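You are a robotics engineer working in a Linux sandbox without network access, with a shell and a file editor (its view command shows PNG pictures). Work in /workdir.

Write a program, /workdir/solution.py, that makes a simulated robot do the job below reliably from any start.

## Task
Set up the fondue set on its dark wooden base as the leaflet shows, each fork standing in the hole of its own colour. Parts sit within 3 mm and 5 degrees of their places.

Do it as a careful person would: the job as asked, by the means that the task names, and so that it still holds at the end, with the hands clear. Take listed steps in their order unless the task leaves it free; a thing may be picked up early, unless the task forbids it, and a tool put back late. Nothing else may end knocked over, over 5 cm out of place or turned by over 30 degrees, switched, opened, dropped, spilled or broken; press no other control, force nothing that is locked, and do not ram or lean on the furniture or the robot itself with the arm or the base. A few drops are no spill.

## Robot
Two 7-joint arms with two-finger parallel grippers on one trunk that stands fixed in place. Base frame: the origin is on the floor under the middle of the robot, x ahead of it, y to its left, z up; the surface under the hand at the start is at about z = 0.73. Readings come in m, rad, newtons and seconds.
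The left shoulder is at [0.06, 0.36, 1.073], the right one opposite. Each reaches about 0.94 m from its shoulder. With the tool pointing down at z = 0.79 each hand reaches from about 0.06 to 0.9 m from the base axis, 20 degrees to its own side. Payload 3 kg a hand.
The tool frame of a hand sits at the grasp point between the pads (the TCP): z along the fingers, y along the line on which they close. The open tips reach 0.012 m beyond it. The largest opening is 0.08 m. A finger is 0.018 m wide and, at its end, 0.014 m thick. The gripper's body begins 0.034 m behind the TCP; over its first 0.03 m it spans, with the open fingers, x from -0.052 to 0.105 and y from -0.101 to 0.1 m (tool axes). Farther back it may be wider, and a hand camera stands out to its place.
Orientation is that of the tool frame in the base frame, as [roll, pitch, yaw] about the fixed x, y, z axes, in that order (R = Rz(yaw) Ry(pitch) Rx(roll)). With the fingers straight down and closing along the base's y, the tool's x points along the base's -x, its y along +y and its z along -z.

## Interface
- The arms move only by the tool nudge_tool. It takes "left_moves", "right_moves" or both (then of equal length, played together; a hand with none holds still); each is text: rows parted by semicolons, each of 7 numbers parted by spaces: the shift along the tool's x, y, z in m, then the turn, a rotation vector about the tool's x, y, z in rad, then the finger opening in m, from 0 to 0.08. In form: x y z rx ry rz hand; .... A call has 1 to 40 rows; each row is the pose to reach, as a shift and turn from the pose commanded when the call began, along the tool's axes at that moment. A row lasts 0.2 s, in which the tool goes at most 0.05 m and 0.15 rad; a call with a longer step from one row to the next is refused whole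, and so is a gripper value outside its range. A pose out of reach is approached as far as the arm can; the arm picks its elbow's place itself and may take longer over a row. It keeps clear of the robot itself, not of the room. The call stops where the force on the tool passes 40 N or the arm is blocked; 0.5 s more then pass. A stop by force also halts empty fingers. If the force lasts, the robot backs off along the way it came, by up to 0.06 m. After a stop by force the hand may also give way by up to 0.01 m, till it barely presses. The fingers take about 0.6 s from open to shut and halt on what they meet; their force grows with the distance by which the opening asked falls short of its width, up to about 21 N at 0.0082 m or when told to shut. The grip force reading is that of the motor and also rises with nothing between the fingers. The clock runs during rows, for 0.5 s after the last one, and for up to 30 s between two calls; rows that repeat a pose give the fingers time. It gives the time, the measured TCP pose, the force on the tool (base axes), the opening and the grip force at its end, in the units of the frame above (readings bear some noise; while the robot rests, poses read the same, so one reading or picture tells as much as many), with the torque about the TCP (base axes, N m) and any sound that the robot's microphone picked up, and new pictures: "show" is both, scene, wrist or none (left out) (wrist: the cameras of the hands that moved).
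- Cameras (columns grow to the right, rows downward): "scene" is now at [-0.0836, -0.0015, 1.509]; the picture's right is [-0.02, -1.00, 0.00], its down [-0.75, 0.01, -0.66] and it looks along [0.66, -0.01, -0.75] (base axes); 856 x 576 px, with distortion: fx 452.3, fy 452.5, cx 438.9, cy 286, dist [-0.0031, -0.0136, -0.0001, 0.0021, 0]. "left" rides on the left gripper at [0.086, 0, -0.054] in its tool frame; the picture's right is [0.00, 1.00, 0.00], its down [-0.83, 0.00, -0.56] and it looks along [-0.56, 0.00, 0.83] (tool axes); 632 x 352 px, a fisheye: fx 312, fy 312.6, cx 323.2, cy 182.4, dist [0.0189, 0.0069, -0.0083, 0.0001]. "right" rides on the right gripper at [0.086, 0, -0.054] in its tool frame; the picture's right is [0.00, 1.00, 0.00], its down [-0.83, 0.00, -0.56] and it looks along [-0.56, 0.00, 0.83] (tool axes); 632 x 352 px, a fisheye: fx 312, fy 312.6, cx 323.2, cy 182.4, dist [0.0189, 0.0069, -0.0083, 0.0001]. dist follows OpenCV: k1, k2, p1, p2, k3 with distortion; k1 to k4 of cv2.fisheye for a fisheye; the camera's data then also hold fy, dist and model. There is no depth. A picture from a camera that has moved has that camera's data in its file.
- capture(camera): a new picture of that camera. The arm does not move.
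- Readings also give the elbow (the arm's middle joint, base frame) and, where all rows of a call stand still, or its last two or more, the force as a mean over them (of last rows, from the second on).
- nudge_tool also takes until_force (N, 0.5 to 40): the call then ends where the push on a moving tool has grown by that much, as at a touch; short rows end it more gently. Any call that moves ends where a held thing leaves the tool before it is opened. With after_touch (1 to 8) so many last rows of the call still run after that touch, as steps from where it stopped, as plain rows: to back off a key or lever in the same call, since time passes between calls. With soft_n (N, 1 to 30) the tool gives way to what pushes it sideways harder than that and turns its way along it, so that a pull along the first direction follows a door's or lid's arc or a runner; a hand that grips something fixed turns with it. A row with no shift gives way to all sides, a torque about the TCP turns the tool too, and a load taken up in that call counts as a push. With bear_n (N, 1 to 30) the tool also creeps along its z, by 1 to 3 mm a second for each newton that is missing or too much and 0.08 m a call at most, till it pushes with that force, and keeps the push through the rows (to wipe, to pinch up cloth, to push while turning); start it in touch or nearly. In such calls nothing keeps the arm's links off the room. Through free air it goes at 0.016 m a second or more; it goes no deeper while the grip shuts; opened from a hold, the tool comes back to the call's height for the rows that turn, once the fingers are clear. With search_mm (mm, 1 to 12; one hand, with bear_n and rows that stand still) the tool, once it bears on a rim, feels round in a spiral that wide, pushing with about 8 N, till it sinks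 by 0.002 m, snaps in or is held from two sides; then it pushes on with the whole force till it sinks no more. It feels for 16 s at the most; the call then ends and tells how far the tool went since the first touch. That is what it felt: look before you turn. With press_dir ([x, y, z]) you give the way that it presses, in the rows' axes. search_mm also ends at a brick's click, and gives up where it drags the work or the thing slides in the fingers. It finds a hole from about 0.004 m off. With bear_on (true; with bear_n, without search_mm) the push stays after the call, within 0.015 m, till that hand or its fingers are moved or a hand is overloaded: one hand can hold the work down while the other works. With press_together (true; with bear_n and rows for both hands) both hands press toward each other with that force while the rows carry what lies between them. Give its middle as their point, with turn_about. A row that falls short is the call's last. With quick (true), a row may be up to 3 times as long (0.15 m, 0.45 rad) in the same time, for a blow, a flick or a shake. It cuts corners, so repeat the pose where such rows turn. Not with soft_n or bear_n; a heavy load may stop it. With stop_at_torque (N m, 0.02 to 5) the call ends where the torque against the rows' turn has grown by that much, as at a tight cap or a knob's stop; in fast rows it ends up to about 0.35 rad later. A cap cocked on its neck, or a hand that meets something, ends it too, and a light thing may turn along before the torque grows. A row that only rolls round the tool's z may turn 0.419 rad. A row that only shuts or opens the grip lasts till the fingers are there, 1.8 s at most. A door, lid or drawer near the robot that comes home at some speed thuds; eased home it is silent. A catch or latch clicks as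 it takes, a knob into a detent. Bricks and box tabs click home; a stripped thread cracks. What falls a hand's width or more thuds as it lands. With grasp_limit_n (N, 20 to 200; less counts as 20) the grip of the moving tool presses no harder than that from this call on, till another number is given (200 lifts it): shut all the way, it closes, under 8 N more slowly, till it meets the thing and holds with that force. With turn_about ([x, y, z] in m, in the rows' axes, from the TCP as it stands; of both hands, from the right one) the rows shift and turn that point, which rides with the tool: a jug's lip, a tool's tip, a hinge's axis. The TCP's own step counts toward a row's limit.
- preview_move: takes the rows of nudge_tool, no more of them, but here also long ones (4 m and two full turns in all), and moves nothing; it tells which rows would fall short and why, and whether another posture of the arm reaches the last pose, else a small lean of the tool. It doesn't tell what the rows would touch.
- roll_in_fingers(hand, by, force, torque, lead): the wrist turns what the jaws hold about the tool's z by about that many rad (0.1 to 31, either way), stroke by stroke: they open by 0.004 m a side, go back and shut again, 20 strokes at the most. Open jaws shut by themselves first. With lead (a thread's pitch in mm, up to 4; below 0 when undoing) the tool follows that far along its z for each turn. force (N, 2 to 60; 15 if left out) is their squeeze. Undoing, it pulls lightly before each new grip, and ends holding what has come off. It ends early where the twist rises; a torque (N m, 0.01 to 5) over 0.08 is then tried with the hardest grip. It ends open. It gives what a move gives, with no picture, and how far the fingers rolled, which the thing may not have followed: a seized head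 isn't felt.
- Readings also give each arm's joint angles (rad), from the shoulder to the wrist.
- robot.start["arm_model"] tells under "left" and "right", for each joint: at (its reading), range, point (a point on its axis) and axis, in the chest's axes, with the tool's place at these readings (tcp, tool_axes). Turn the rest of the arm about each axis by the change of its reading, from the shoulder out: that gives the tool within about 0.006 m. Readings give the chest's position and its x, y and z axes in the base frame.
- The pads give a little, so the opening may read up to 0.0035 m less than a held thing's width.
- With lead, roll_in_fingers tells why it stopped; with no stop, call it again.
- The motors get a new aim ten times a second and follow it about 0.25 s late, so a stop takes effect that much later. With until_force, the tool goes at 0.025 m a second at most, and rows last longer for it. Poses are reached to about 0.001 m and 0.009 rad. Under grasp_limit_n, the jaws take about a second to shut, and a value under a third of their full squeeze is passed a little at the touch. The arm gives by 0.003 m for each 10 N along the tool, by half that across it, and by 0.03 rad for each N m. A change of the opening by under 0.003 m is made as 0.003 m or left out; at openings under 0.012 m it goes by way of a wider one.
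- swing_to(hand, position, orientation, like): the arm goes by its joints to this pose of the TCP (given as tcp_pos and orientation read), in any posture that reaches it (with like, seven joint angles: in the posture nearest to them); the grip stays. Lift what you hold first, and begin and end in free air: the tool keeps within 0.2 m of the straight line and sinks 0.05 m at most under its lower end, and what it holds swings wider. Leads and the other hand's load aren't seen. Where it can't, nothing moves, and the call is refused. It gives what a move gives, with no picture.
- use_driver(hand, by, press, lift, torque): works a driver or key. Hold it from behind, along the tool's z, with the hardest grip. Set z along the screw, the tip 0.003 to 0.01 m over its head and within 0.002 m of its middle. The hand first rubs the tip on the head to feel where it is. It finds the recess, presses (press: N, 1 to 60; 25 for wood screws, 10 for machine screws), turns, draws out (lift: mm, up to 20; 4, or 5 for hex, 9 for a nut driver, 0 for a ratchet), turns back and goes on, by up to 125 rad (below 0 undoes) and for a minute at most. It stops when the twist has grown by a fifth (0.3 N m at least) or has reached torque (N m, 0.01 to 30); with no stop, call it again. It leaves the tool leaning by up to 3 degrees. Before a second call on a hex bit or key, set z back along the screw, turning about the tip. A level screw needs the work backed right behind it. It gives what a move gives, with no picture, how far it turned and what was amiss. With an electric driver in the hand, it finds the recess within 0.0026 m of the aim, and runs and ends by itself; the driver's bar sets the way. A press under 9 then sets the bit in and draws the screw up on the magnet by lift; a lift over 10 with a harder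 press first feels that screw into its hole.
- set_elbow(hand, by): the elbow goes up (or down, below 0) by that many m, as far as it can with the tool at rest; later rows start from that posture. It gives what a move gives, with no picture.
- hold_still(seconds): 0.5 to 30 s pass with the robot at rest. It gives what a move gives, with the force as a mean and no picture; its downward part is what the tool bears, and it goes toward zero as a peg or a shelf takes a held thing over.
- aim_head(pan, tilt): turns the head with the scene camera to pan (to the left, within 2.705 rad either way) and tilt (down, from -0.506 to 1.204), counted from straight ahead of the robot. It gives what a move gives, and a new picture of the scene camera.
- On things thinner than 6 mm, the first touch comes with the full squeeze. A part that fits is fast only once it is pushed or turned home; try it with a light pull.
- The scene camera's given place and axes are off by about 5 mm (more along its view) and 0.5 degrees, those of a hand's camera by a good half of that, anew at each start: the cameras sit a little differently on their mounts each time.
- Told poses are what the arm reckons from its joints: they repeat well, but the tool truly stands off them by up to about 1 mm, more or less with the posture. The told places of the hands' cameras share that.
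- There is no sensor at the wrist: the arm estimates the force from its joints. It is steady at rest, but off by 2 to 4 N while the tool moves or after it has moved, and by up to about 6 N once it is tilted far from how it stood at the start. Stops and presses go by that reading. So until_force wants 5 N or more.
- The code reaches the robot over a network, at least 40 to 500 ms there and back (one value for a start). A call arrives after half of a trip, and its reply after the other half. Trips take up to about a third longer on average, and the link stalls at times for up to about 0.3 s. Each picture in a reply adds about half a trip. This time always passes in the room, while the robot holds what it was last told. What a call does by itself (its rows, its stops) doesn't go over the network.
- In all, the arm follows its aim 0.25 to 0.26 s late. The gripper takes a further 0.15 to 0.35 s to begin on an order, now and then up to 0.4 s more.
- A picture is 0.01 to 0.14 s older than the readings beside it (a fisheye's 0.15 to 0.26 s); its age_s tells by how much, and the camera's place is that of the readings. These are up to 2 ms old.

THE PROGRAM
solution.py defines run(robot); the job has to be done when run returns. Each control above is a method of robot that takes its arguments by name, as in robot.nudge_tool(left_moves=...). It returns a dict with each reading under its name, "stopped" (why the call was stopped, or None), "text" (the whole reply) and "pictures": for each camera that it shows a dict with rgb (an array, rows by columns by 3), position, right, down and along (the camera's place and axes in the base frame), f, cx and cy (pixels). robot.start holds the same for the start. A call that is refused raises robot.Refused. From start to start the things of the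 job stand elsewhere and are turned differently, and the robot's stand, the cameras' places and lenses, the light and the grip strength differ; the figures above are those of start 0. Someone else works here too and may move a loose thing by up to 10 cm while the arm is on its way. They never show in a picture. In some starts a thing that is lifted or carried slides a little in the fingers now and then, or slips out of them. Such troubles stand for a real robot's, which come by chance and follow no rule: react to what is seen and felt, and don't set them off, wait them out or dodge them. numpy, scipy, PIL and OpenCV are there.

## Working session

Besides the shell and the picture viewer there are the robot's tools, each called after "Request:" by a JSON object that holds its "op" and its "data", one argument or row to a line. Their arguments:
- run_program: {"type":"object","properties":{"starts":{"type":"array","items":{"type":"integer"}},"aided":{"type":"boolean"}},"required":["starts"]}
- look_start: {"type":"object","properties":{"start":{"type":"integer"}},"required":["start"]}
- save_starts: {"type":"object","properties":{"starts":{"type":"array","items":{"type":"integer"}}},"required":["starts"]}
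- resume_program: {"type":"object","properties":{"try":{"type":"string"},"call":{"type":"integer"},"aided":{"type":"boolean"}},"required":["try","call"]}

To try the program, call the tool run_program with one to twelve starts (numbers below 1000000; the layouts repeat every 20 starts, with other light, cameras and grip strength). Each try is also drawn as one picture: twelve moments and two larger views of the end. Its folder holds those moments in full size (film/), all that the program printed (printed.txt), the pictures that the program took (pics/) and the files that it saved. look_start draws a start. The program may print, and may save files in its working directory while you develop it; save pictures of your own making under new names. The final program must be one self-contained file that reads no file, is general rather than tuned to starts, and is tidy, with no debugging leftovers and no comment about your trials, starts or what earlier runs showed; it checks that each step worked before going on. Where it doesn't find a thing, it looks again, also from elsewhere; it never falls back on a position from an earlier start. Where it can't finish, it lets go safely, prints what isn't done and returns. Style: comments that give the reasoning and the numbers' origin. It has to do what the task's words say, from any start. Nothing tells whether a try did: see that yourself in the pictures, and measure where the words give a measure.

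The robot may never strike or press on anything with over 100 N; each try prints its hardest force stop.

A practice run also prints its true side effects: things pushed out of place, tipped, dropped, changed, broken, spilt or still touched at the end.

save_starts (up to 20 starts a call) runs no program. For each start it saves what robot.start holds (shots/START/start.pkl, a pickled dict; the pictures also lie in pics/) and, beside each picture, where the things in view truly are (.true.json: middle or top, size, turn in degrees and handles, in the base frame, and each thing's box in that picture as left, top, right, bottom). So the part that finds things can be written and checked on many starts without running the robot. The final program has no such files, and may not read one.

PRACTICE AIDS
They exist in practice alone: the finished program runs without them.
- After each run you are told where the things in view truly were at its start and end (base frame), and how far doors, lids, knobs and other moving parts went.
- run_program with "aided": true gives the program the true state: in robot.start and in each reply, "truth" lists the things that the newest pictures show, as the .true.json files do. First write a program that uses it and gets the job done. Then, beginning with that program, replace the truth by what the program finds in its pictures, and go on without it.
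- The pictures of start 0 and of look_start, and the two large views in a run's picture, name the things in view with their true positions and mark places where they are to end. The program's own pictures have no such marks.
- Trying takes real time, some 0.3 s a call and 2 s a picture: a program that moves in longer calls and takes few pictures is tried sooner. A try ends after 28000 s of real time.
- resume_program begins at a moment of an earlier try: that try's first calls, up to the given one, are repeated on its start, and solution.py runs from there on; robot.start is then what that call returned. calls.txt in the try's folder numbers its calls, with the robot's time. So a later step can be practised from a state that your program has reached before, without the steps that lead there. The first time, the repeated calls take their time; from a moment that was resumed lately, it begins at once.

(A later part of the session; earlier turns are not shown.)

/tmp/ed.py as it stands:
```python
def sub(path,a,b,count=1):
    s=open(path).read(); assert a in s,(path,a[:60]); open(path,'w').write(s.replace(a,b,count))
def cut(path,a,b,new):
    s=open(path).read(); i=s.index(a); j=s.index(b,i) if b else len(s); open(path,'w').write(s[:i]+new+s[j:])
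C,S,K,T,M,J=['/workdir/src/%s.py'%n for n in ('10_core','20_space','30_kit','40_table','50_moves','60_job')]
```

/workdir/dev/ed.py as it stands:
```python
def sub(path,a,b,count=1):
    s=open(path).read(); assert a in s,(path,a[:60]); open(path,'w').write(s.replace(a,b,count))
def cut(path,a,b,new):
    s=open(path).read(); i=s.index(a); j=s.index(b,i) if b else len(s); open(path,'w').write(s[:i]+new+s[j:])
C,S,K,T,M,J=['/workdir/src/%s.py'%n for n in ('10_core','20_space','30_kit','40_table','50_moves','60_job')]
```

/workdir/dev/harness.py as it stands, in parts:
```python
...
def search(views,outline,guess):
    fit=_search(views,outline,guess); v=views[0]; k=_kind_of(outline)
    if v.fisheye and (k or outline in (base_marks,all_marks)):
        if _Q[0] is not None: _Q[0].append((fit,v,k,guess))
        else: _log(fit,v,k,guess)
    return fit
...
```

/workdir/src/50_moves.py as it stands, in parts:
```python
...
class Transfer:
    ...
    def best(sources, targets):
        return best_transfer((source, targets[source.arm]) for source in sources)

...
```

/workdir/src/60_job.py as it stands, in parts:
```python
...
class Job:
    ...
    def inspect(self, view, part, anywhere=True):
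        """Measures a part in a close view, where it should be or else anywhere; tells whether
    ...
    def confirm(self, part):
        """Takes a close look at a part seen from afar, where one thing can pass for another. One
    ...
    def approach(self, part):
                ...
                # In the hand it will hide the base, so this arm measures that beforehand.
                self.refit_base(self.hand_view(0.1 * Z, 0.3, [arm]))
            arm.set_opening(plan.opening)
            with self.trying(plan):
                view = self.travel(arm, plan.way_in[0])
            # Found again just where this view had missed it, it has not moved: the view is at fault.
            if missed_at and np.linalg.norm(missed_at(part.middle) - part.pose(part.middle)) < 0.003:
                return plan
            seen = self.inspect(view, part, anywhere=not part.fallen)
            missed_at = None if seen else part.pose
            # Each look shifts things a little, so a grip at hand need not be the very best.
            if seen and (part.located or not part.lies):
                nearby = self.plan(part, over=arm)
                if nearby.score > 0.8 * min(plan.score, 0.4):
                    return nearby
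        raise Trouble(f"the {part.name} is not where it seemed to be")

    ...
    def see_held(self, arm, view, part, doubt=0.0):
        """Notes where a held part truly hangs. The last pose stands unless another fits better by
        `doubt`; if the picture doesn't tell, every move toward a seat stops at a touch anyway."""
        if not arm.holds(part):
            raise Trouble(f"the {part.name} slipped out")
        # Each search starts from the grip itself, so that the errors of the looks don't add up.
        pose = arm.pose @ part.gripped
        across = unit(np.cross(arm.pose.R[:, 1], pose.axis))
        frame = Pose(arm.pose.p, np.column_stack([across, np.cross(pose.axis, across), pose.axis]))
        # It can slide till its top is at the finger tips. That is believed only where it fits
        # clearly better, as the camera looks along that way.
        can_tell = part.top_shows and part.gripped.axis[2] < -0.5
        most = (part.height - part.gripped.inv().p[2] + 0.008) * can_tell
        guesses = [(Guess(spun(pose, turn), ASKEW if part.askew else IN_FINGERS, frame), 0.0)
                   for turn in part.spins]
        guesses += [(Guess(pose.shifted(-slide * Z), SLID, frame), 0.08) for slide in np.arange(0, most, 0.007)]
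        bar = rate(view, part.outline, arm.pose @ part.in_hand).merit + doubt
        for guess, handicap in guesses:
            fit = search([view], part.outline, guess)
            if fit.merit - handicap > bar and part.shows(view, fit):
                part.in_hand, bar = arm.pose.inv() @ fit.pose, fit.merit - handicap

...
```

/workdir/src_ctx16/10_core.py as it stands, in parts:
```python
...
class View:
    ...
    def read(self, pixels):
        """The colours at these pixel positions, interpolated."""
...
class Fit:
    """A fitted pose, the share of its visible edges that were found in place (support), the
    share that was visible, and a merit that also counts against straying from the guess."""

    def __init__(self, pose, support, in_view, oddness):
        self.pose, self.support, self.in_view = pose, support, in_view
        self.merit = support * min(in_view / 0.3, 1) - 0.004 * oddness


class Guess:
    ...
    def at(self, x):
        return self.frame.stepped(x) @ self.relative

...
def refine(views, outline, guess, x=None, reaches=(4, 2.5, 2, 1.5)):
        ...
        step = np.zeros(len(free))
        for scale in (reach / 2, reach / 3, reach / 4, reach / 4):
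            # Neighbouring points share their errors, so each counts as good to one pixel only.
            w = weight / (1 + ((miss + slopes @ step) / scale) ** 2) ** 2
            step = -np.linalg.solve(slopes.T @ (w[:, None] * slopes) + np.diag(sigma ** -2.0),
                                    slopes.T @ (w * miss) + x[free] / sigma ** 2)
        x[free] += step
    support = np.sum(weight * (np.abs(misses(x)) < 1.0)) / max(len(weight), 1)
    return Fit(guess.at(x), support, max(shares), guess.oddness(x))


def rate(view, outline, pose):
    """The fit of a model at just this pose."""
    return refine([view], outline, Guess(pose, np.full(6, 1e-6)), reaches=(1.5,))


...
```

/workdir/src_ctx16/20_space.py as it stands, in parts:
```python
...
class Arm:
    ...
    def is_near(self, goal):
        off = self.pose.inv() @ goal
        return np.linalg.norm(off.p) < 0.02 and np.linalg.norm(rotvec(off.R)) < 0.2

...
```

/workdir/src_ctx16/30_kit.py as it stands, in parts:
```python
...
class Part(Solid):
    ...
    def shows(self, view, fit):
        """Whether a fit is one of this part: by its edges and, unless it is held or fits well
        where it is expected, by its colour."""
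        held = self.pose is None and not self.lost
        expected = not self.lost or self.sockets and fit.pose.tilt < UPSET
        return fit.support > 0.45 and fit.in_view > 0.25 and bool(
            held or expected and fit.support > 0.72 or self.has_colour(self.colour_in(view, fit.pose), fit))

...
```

```bash
cd /workdir && cat > /tmp/e.py <<'E'
exec(open('/workdir/dev/ed.py').read())
sub(C,'''    """A fitted pose, the share of its visible edges that were found in place (support), the
    share that was visible, and a merit that also counts against straying from the guess."""

    def __init__(self, pose, support, in_view, oddness):
        self.pose, self.support, self.in_view = pose, support, in_view
''','''    """A fitted pose, the count of its visible edge points, the share of them that were found in
    place (support), the share that was visible, and a merit that also counts against straying
    from the guess."""

    def __init__(self, pose, count, support, in_view, oddness):
        self.pose, self.count, self.support, self.in_view = pose, count, support, in_view
''')
sub(C,"return Fit(guess.at(x), support,","return Fit(guess.at(x), len(weight), support,")
sub(J,'''        bar = rate(view, part.outline, arm.pose @ part.in_hand).merit + doubt
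        for guess, handicap in guesses:
            fit = search([view], part.outline, guess)
            if fit.merit - handicap > bar and part.shows(view, fit):
''','''        last = rate(view, part.outline, arm.pose @ part.in_hand)
        bar = last.merit + doubt
        for guess, handicap in guesses:
            fit = search([view], part.outline, guess)
            # A pose in which it hides most of its own edges fits too easily.
            if fit.merit - handicap > bar and fit.count > last.count / 2 and part.shows(view, fit):
''')
sub(J,'''            seen = self.inspect(view, part, anywhere=not part.fallen)
            missed_at = None if seen else part.pose
            # Each look shifts things a little, so a grip at hand need not be the very best.
            if seen and (part.located or not part.lies):
''','''            expected = part.pose
            seen = self.inspect(view, part, anywhere=not part.fallen)
            missed_at = None if seen else part.pose
            if seen and not part.is_near(expected):
                self.confirm(part)
            elif seen and (part.located or not part.lies):
                # Each look shifts things a little, so a grip at hand need not be the very best.
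''')
E
python3 /tmp/e.py; grep -n "Fit(" src/*.py dev/harness.py; grep -h "marks [0-9.]*/[0-9] \|marks [0-9.]*/1[0-5] " runs/03[26]*/log.txt | grep " pot \| ring \| crown " | grep -v "held\|kept" | cut -c1-170 | head -20
```

```text
src/10_core.py:454:    return Fit(guess.at(x), len(weight), support, max(shares), guess.oddness(x))
      fit[109] pot sup 0.62 view 0.82 p [ 728.4 -100.   831.8] d [ 1.   0.3 -0.6] tilt 1.3 yaw 150.7 marks 0.69/15 | vs truth [ 0.5 -0.   0.3] tilt 0.0 yaw 91.0
      fit[148] pot sup 0.78 view 0.80 p [573.2  49.3 833.3] d [-0.   0.5  0. ] tilt 0.1 yaw 131.0 marks 0.63/14 | vs truth [ 0.1 -0.7  1.8] tilt 0.0 yaw -89.0
      fit[113] pot sup 0.87 view 0.87 p [754.5 277.5 740.6] d [-0.6  0.   0.6] tilt 0.2 yaw 10.6 marks 1.00/7 | vs truth [-0.4 -0.4  1.1] tilt 0.0 yaw -171.0
      fit[124] pot sup 0.78 view 0.83 p [ 777.8 -101.1  832.7] d [ 1.  -0.1 -0.1] tilt 0.1 yaw 90.0 marks 0.88/8 | vs truth [-0.2 -0.1  1.2] tilt 0.0 yaw -90.0
      fit[89] pot sup 0.06 view 0.86 p [784.6 101.  740.5] d [-0.4 -1.9  0.5] tilt 1.3 yaw 61.3 marks 0.37/8 NOSHOW | vs truth [  8.9 -69.2   1. ] tilt 0.0 yaw 75.0
      fit[78] pot sup 0.74 view 0.86 p [788.1 205.7 737.7] d [ 0.7 -0.2  1.5] tilt 0.3 yaw 45.9 marks 1.00/8 | vs truth [ 2.3 -0.3 -1.8] tilt 0.0 yaw -134.0
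      fit[84] pot sup 0.75 view 0.85 p [788.4 205.9 737.6] d [0.8 0.5 0.6] tilt 0.3 yaw 45.9 marks 1.00/8 | vs truth [ 2.6 -0.1 -1.9] tilt 0.0 yaw -134.0
      fit[99] pot sup 0.76 view 0.84 p [ 729.1 -149.6  829.8] d [-0.3 -0.5  0.2] tilt 0.2 yaw 89.7 marks 0.62/8 | vs truth [ 3.2  1.5 -1.7] tilt 0.0 yaw -90.0
```

```bash
cd /workdir && grep -l "fit\[109\] pot sup 0.62 view 0.82" runs/03[26]*/log.txt; grep -l "fit\[148\] pot sup 0.78 view 0.80" runs/03[26]*/log.txt; grep -l "fit\[124\] pot sup 0.78" runs/03[26]*/log.txt; f=$(grep -l "fit\[109\] pot sup 0.62 view 0.82" runs/03[26]*/log.txt); grep -B3 -A14 "fit\[109\] pot" $f | cut -c1-190; f=$(grep -l "fit\[148\] pot sup 0.78 view 0.80" runs/03[26]*/log.txt); grep -B3 -A8 "fit\[148\] pot" $f | cut -c1-190
```

```text
runs/032_start334/log.txt
runs/032_start344/log.txt
runs/032_start348/log.txt
   #112 t348 L rows 3 {} -> p [671.8 -55.8 899.8] F [-0.2  1.7 -1.9] w 30.2 e9/0 
   #113 t350 L rows 9 {'show': 'wrist'} -> p [671.  -56.2 970.2] F [-0.3  0.1 -3.4] w 30.2 e8/0 
      fit[108] base sup 0.95 view 0.32 p [ 727.3 -100.2  739.4] d [-0.3 -0.3 -0.2] tilt 0.0 yaw 90.0 
      fit[109] pot sup 0.62 view 0.82 p [ 728.4 -100.   831.8] d [ 1.   0.3 -0.6] tilt 1.3 yaw 150.7 marks 0.69/15 | vs truth [ 0.5 -0.   0.3] tilt 0.0 yaw 91.0
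   => pot off [ 0.1 -0.2 -0.6] tilt 1.2 yaw 60.6 misfit 12.13
CARRY pot
   plan pot right score 1.00 merit 1.17 lean 1 grip [-58.  44.  66.] target [-0. -0. 93.]
   #114 t353 R rows 3 {} -> p [ 420.7 -620.5 1120.5] F [ 1.5 -0.9  0.7] w 30.2 e33/-1 
   #115 t360 L rows 30 {} -> p [ 418.9  619.5 1119.8] F [-1.1  0.3 -1.2] w 30.2 e94/-12 
   #116 swing_to {'hand': 'left', 'position': [0.4189, 0.6195, 1.1198], 'orientation': [-3.14, 0.005, -2.543], 'like': [-0.6, -0.4, 0.0, 2.3, 0.0, 1.0, 0.0]}
   #117 t368 R rows 26 {'show': 'wrist'} -> p [ 754.8 -167.3  968.2] F [-0.8 -1.3  0.8] w 30.2 e14/0 
      fit[110] base sup 0.82 view 0.34 p [727.6 -98.8 739.7] d [0.3 1.3 0.3] tilt 0.0 yaw 90.0 
      fit[111] pot sup 0.77 view 0.89 p [727.8 -98.8 832.9] d [-0.9 -0.2  0.8] tilt 0.3 yaw 90.6 marks 0.93/43 | vs truth [0.7 1.  1.4] tilt 0.0 yaw 91.0
   plan pot right score -1.00 merit -9.00 lean 22 grip [ 0. 73. 66.] target [-0. -0. 93.]
   plan pot right score 1.00 merit 1.23 lean 0 grip [63. 37. 66.] target [-0. -0. 93.]
   #118 t371 R rows 8 {'show': 'wrist'} -> p [690.8 -37.6 969.4] F [ 0.7 -0.9  1.4] w 30.2 e21/-1 
      fit[112] base sup 0.99 view 0.52 p [727.3 -98.9 739.1] d [-0.2 -0.  -0.6] tilt 0.1 yaw 90.0 
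      fit[113] pot sup 0.70 view 0.92 p [727.5 -99.2 832.2] d [ 0.  -0.2 -0. ] tilt 0.1 yaw 90.7 marks 1.00/33 | vs truth [0.5 0.7 0.7] tilt 0.0 yaw 91.0
   #167 t559 L rows 3 {} -> p [537.2 111.1 900.6] F [ 0.   0.4 -0.6] w 29.9 e23/0 
   #168 t562 L rows 9 {'show': 'wrist'} -> p [537.1 110.7 970.9] F [-0.1  1.1 -1.4] w 29.9 e10/0 
      fit[147] base sup 0.95 view 0.49 p [572.9  48.9 740.2] d [ 0.3  0.5 -0.1] tilt 0.0 yaw -90.1 
      fit[148] pot sup 0.78 view 0.80 p [573.2  49.3 833.3] d [-0.   0.5  0. ] tilt 0.1 yaw 131.0 marks 0.63/14 | vs truth [ 0.1 -0.7  1.8] tilt 0.0 yaw -89.0
   find pot False 9s
   => pot off [ 0.1  0.3 -0. ] tilt 0.0 yaw 180.0 misfit inf
CARRY pot
SEEK pot
   #169 t576 L rows 12 {'show': 'wrist'} -> p [ 502.3   90.6 1066. ] F [ 1.5  1.1 -1. ] w 29.9 e10/0 
   find pot True 9s
      fit[149] pot sup 0.81 view 1.00 p [573.2  49.4 833.1] d [-0.  0. -0.] tilt 0.2 yaw 90.5 FOUND marks 0.90/60 | vs truth [ 0.1 -0.5  1.6] tilt 0.0 yaw -89.0
CONFIRM pot
```

```bash
cd /workdir && sed -n 1,340p src/10_core.py
```

```text
import copy
import itertools
from contextlib import contextmanager, suppress
from functools import partial

import cv2
import numpy as np
from scipy.ndimage import maximum_filter1d, uniform_filter1d
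from scipy.optimize import linear_sum_assignment
from scipy.sparse import csr_matrix
from scipy.sparse.csgraph import dijkstra
from scipy.spatial import KDTree
from scipy.spatial.transform import Rotation

X, Y, Z = np.eye(3)


# ---------------------------------------------------------------------------------------------
# Poses
# ---------------------------------------------------------------------------------------------

def unit(v):
    v = np.asarray(v, float)
    return v / (np.linalg.norm(v, axis=-1, keepdims=True) + 1e-12)


def rot(vector):
    """Rotation matrix of a rotation vector."""
    return cv2.Rodrigues(np.asarray(vector, float))[0]


def rotvec(matrix):
    return Rotation.from_matrix(matrix).as_rotvec()


def wrap(angle, period=2 * np.pi):
    return (angle + period / 2) % period - period / 2


def heading(angle):
    return np.array([np.cos(angle), np.sin(angle), 0.0])


def swing(a, b):
    """The smallest rotation that takes direction a to direction b."""
    axis = np.cross(a, b)
    return rot(unit(axis) * np.arctan2(np.linalg.norm(axis), np.dot(a, b)))


class Pose:
    """A rigid placement: `a @ b` chains two, `a(points)` carries points into a's parent frame."""

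    def __init__(self, p=(0, 0, 0), R=None):
        self.p = np.array(p, float)
        self.R = np.eye(3) if R is None else np.array(R, float)

    def __matmul__(self, other):
        return Pose(self.p + self.R @ other.p, self.R @ other.R)

    def __call__(self, points):
        return np.asarray(points, float) @ self.R.T + self.p

    def inv(self):
        return Pose(-self.R.T @ self.p, self.R.T)

    def shifted(self, by):
        return Pose(self.p + by, self.R)

    def stepped(self, x):
        """Shifted by x[:3] and turned about its own origin by x[3:], both in its own axes."""
        return self @ Pose(x[:3], rot(x[3:6]))

    def toward(self, other, share):
        return Pose(self.p + share * (other.p - self.p),
                    self.R @ rot(share * rotvec(self.R.T @ other.R)))

    @property
    def axis(self):
        return self.R[:, 2]

    @property
    def tilt(self):
        return np.arccos(np.clip(self.R[2, 2], -1, 1))

    @property
    def yaw(self):
        level = swing(self.axis, Z) @ self.R
        return np.arctan2(level[1, 0], level[0, 0])


def upright(p, yaw=0.0):
    return Pose(p, rot(yaw * Z))


def spun(pose, angle):
    """Turned about its own axis."""
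    return pose @ Pose(R=rot(angle * Z))


def carried(points, p, R):
    """Points (n, 3) placed at each of many poses (p, R)."""
    turned = np.matmul(points.astype(np.float32), np.swapaxes(R, -1, -2).astype(np.float32))
    return turned + p[..., None, :].astype(np.float32)


def grid(*spans):
    """All points of a grid about zero; each span is (half of its length, step)."""
    ticks = [np.arange(-round(half / step), round(half / step) + 1) * step for half, step in spans]
    return np.stack(np.meshgrid(*ticks, indexing="ij"), -1)


def ring_points(radius, z, count, at=(0, 0)):
    angles = (np.arange(count) + 0.5) * 2 * np.pi / count
    return np.column_stack([at[0] + radius * np.cos(angles), at[1] + radius * np.sin(angles),
                            np.full(count, z)])


class Solid:
    """A body made of tubes about its z axis (inner radius, outer radius, bottom, top) and of
    boxes (low corner, high corner)."""

    def __init__(self, tubes=(), boxes=()):
        self.tubes = np.array(tubes, float).reshape(-1, 4)
        self.boxes = np.array(boxes, float).reshape(-1, 2, 3)

    def points(self, gap):
        """Points on its faces, at most `gap` apart."""
        def ticks(a, b):
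            return np.linspace(a, b, int(np.ceil((b - a) / gap)) + 1)

        found = []
        for inner, outer, z0, z1 in self.tubes:
            levels = [(r, z) for r in ticks(inner, outer) for z in (z0, z1)]
            levels += [(r, z) for r in (inner, outer) if r for z in ticks(z0, z1)[1:-1]]
            found += [ring_points(r, z, int(2 * np.pi * r / gap) + 1) for r, z in levels]
        for box, flat in itertools.product(self.boxes, range(3)):
            spans = [box[:, i] if i == flat else ticks(*box[:, i]) for i in range(3)]
            found.append(np.stack(np.meshgrid(*spans), -1).reshape(-1, 3))
        return np.concatenate(found)

    def hides(self, points, eye, skin=0.0005):
        """Whether the lines from `points` to `eye` pass deeper than `skin` through the body."""
        p = points[:, None]
        d = eye - p + 1e-12
        a, b = (self.boxes[:, 0] + skin - p) / d, (self.boxes[:, 1] - skin - p) / d
        in_box = np.maximum(np.minimum(a, b).max(-1), 0) < np.minimum(np.maximum(a, b).min(-1), 1)
        inner, outer, z0, z1 = self.tubes.T
        a, b = (z0 + skin - p[..., 2]) / d[..., 2], (z1 - skin - p[..., 2]) / d[..., 2]
        enter, leave = np.maximum(np.minimum(a, b), 0), np.minimum(np.maximum(a, b), 1)
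        closest = -np.sum(p[..., :2] * d[..., :2], -1) / np.sum(d[..., :2] ** 2, -1)
        first, last, least = (np.hypot(p[..., 0] + t * d[..., 0], p[..., 1] + t * d[..., 1])
                              for t in (enter, leave, np.clip(closest, enter, leave)))
        in_tube = (enter < leave) & (least < outer - skin) & (np.maximum(first, last) > inner + skin)
        return in_box.any(1) | in_tube.any(1)


# ---------------------------------------------------------------------------------------------
# Pictures, and fitting models to their edges
# ---------------------------------------------------------------------------------------------

class View:
    """A picture with its lens, its camera's pose (axes: right, down, along) and the placed
    solids that may stand in the line of sight."""

    def __init__(self, picture, cast=1):
        self.rgb = np.asarray(picture["rgb"], np.float32)
        self.smooth = cv2.GaussianBlur(self.rgb, (0, 0), 0.7) / np.float32(cast)
        self.focal = np.array([picture["f"], picture.get("fy", picture["f"])], float)
        self.centre = np.array([picture["cx"], picture["cy"]], float)
        self.dist = np.array(picture.get("dist", np.zeros(5)), float)
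        self.fisheye = picture.get("model") == "fisheye"
        axes = np.column_stack([picture["right"], picture["down"], picture["along"]])
        u, _, vt = np.linalg.svd(axes)
        self.pose = Pose(picture["position"], u @ vt)
        self.arm = None
        self.screens = []

    def behind(self, screens):
        view = copy.copy(self)
        view.screens = self.screens + screens
        return view

    def project(self, points):
        local = (np.asarray(points) - self.pose.p) @ self.pose.R
        x, y, z = local[..., 0], local[..., 1], local[..., 2]
        k = self.dist
        if self.fisheye:
            r = np.hypot(x, y) + 1e-12
            t = np.minimum(np.arctan2(r, z), 1.6)
            t2 = t * t
            s = t * (1 + t2 * (k[0] + t2 * (k[1] + t2 * (k[2] + t2 * k[3])))) / r
            u, v = x * s, y * s
        else:
            z = np.maximum(z, 1e-3)
            x, y = x / z, y / z
            r2 = np.minimum(x * x + y * y, 2.5)
            s = 1 + r2 * (k[0] + r2 * (k[1] + r2 * k[4]))
            u = x * s + 2 * k[2] * x * y + k[3] * (r2 + 2 * x * x)
            v = y * s + k[2] * (r2 + 2 * y * y) + 2 * k[3] * x * y
        return np.stack([u, v], -1) * self.focal + self.centre

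    def read(self, pixels):
        """The colours at these pixel positions, interpolated."""
        flat = np.asarray(pixels, np.float32).reshape(-1, 2)
        padded = np.zeros(((len(flat) // 1024 + 1) * 1024, 2), np.float32)
        padded[:len(flat)] = flat
        out = cv2.remap(self.smooth, padded.reshape(-1, 1024, 2), None, cv2.INTER_LINEAR,
                        borderMode=cv2.BORDER_REPLICATE)
        return out.reshape(-1, 3)[:len(flat)].reshape(np.shape(pixels)[:-1] + (3,))

    def frames(self, pixels):
        """Which pixels lie in the picture; a fisheye's corners are black from 1.1 f on."""
        size = np.array(self.rgb.shape[1::-1])
        inside = np.all((pixels > 3) & (pixels < size - 4), -1)
        if self.fisheye:
            inside &= np.linalg.norm(pixels - self.centre, axis=-1) < 1.1 * self.focal[0]
        return inside

    def sees(self, points):
        seen = self.frames(self.project(points))
        for pose, solid in self.screens:
            inverse = pose.inv()
            seen[seen] = ~solid.hides(inverse(points[seen]), inverse(self.pose.p))
        return seen

    def colours(self, points):
        """The colours of those points that are in sight."""
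        return self.read(self.project(points[self.sees(points)]))

    def balance(self, points, colour):
        """Takes out the cast of camera and light, by points of known colour, and gives it."""
        cast = (np.median(self.read(self.project(points)), 0) + 1) / colour
        cast /= cast.mean()
        self.smooth = self.smooth / np.float32(cast)
        return cast


def tint_of(colours):
    """How colours depart from grey, whatever their brightness; the 10 added keep grain out."""
    logs = np.log(colours + 10)
    return logs - logs.mean(-1, keepdims=True)


# An edge's contrast is the colour weighting that rises from its inner side to its outer side.
# One whose weights sum to zero is a hue: then any step counts, provided that the tint rises so.
ANY = np.zeros(3)
DARK_INSIDE = np.ones(3) / np.sqrt(3)
BRIGHT_INSIDE = -DARK_INSIDE


class Edges:
    """Sample points on a model's edges, each with its tangent, outward direction and contrast."""

    FIELDS = ("points", "tangents", "outward", "contrast")

    def __init__(self, points, tangents, outward, contrast=ANY):
        self.points = np.asarray(points, float)
        self.tangents, self.outward, self.contrast = (
            np.broadcast_to(a, self.points.shape) for a in (tangents, outward, contrast))

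    @staticmethod
    def join(pieces):
        return Edges(*(np.concatenate([getattr(piece, name) for piece in pieces])
                       for name in Edges.FIELDS))

    def only(self, keep):
        return Edges(*(getattr(self, name)[keep] for name in self.FIELDS))

    def placed(self, pose):
        return Edges(pose(self.points), self.tangents @ pose.R.T, self.outward @ pose.R.T,
                     self.contrast)


def circle(radius, z, contrast=ANY, count=48, at=(0, 0)):
    outward = ring_points(1, 0, count)
    return Edges(ring_points(radius, z, count, at), np.cross(Z, outward), outward, contrast)


def line(a, b, outward, contrast=ANY, count=12):
    a, b = np.array(a, float), np.array(b, float)
    return Edges(np.linspace(a, b, count), unit(b - a), outward, contrast)


def flanks(radius, z0, z1, eye, contrast=ANY, count=12):
    """The two outlines of a cylinder about the z axis, as seen from the point `eye`. Seen end on
    they get fewer points, about one for each pixel, lest one spot of the picture count many times."""
    bearing = np.arctan2(eye[1], eye[0])
    spread = np.arccos(min(radius / max(np.hypot(eye[0], eye[1]), 1e-6), 1.0))
    pieces = []
    for side in (heading(bearing + spread), heading(bearing - spread)):
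        a, b = radius * side + z0 * Z, radius * side + z1 * Z
        pixels = int(300 * np.linalg.norm(unit(a - eye) - unit(b - eye))) + 1
        pieces.append(line(a, b, side, contrast, min(count, pixels) * (spread > 0.3)))
    return Edges.join(pieces)


def rim(radius, z, wall, face, eye, contrast=ANY, crease=None, count=48):
    """Where a round wall (1: it faces outward, -1: inward) meets a flat face (1: up, -1: down).

    Where just one of the two is seen, the rim stands against the background with `contrast`;
    where both are, it is a crease, which counts only if its contrast (from face to wall) is given.
    """
    ring = circle(radius, z, count=count)
    sight = eye - ring.points
    wall_seen, face_seen = wall * np.sum(ring.outward * sight, 1) > 0, face * sight[:, 2] > 0
    both = (wall_seen & face_seen)[:, None]
    edges = Edges(ring.points, ring.tangents, wall * ring.outward + np.where(both, -face, face) * Z,
                  np.where(both, ANY if crease is None else crease, contrast))
    return edges.only((wall_seen != face_seen) | (both[:, 0] & (crease is not None)))


def fillet(radius, z, face, rounding, eye, contrast=ANY, count=48):
    """The outline of a rounded edge between an outer wall and a face (1: up, -1: down)."""
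    ring = circle(radius - rounding, z - face * rounding, count=count)
    sight = eye - ring.points
    out, up = np.sum(ring.outward * sight, 1), face * sight[:, 2]
    # The angle, from the wall's normal toward the face's, at which the line of sight grazes it.
    graze = np.arccos(np.minimum(rounding / np.hypot(out, up), 1))
    angle = wrap(np.arctan2(up, out) + np.where(out > up, graze, -graze))[:, None]
    normals = np.cos(angle) * ring.outward + np.sin(angle) * face * Z
    edges = Edges(ring.points + rounding * normals, unit(np.cross(normals, sight)), normals, contrast)
    return edges.only((angle[:, 0] > 0) & (angle[:, 0] < np.pi / 2))


def box_outline(low, high, eye, contrast=ANY, gap=0.004, rounding=0.0):
    """The edges of a box that stand against the background; they may be rounded."""
    low, high, axes = np.add(low, rounding), np.subtract(high, rounding), np.eye(3)
    pieces = []
    for i, j, k in ((0, 1, 2), (1, 2, 0), (2, 0, 1)):
        for sj, sk in itertools.product((-1, 1), repeat=2):
            corner = sj * axes[j] + sk * axes[k]
            middle = (low + high + corner * (high - low)) / 2
            if (sj * (eye - middle)[j] > 0) != (sk * (eye - middle)[k] > 0):
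                outward = unit(np.cross(axes[i], eye - middle))
                outward *= np.sign(outward @ corner)
                middle, half = middle + rounding * outward, (high - low)[i] / 2
                pieces.append(line(middle - half * axes[i], middle + half * axes[i], outward,
                                   contrast, int(2 * half / gap) + 1))
    return Edges.join(pieces)
```

```bash
cd /workdir && awk 'length>100 {print FILENAME":"FNR": "length}' src/*.py | wc -l; awk 'length>105 {print FILENAME":"FNR": "$0}' src/*.py
```

```text
89
src/30_kit.py:37:                         + [circle(LEG_HOLE_RADIUS, LEG_RACK[1][2], DARK_INSIDE, 16, slot) for slot in LEG_SLOTS])
src/30_kit.py:163:             held or expected and fit.support > 0.72 or self.has_colour(self.colour_in(view, fit.pose), fit))
src/30_kit.py:293:         return [circle(0.071, 0.0778, -RED_INSIDE, 120), fillet(0.0744, 0.0795, 1, 0.0024, eye, count=120),
src/30_kit.py:403:             flanks(0.0012, 0.005, 0.0095, pose.inv()(eye), count=8).placed(pose) for pose in self.BRANCHES]
src/30_kit.py:439:         return (-1) ** self.tries * (np.arcsin(width / np.hypot(across, flat)) - np.arctan2(flat, across))
src/40_table.py:28:     return (cv2.Sobel(shade, -1, 0, 1) + 1j * cv2.Sobel(shade, -1, 1, 0)) * view.frames(pixels)[..., None]
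src/40_table.py:89:     axes = [Z] if way is Z else [rot(np.radians(pitch) * across) @ level for pitch in np.arange(-75, 76, 2.5)]
src/40_table.py:92:         underside = np.outer(spine - rod.barrel_middle[2], axis) - np.outer(radii, Z) * np.hypot(*axis[:2])
src/40_table.py:113:                  Pose(pose(rod.barrel_middle), np.column_stack([across, np.cross(sight, across), sight])))
src/40_table.py:278:             room = arm.score(heights, arm.pose.p + shifts, np.tile(arm.pose.R, (len(shifts), 1, 1)), arm.width)
src/40_table.py:300:         guesses = [one_sided(rod, start, first.pose.p) for start in (pose, triangulate(views, rod, pose))]
src/50_moves.py:31:         self.local = [[turn @ Pose(grip.p * Z, rot(skew * X)) @ grip.shifted(-grip.p * Z) for turn in turns]
src/50_moves.py:41:         way = np.minimum(np.linalg.norm((p + self.along * pose.axis - arm.pose.p)[..., :2], axis=-1), 0.1)
src/50_moves.py:59:             self.merit -= 0.4 * (np.linalg.norm(p - failed.p, axis=-1) < 0.02) * (self.turn_from(failed) < 0.4)
src/50_moves.py:94:         self.source, self.target = self.tool @ target.local[style][i].inv(), spun(target.pose, turn[i, j])
src/50_moves.py:207:                  - 0.4 * np.abs(np.arccos(-along[:, 2]) - slant) + 0.7 * np.minimum(np.abs(along @ facing), 0.6))
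src/60_job.py:175:             sight = rate(view.behind(self.table.screens(part)), part.outline, self.table.base @ part.pose)
src/60_job.py:215:         stages = sorted(table.vacant(part), key=lambda pose: abs(pose.p[0] - part.seat.p[0]) - at_racks(pose))
src/60_job.py:280:             if arm.glide(tool.shifted(-0.006 * Z), 0.003, until_force=6) and arm.pose.p[2] < tool.p[2] + 0.005:
src/60_job.py:291:         moved = [other for other in self.steps[::-1] if other is not part and not other.is_near(other.home)]
src/60_job.py:325:             if plan.score < LEAST_SCORE and self.make_room(part) or plan.score <= 0 and self.draw_out(part):
src/60_job.py:428:         guesses += [(Guess(pose.shifted(-slide * Z), SLID, frame), 0.08) for slide in np.arange(0, most, 0.007)]
src/60_job.py:447:             self.refit_base(view.behind([(pose, part)]), marks=all_marks if at_racks(target) else base_marks)
src/60_job.py:499:         probes = [0, *np.outer(steps, (1, -1)).flat, *(0.0018 * np.exp(1j * np.radians([60, 240, 120, 300])))]
src/60_job.py:535:                 part.pose = next((place for place in places if np.linalg.norm((place.p - pose.p)[:2]) < 0.02),
src/60_job.py:580:         forks = sorted(table.of(Fork), key=lambda fork: (fork.seat.p[0], -table.base(fork.seat.p * Y)[0]))
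```

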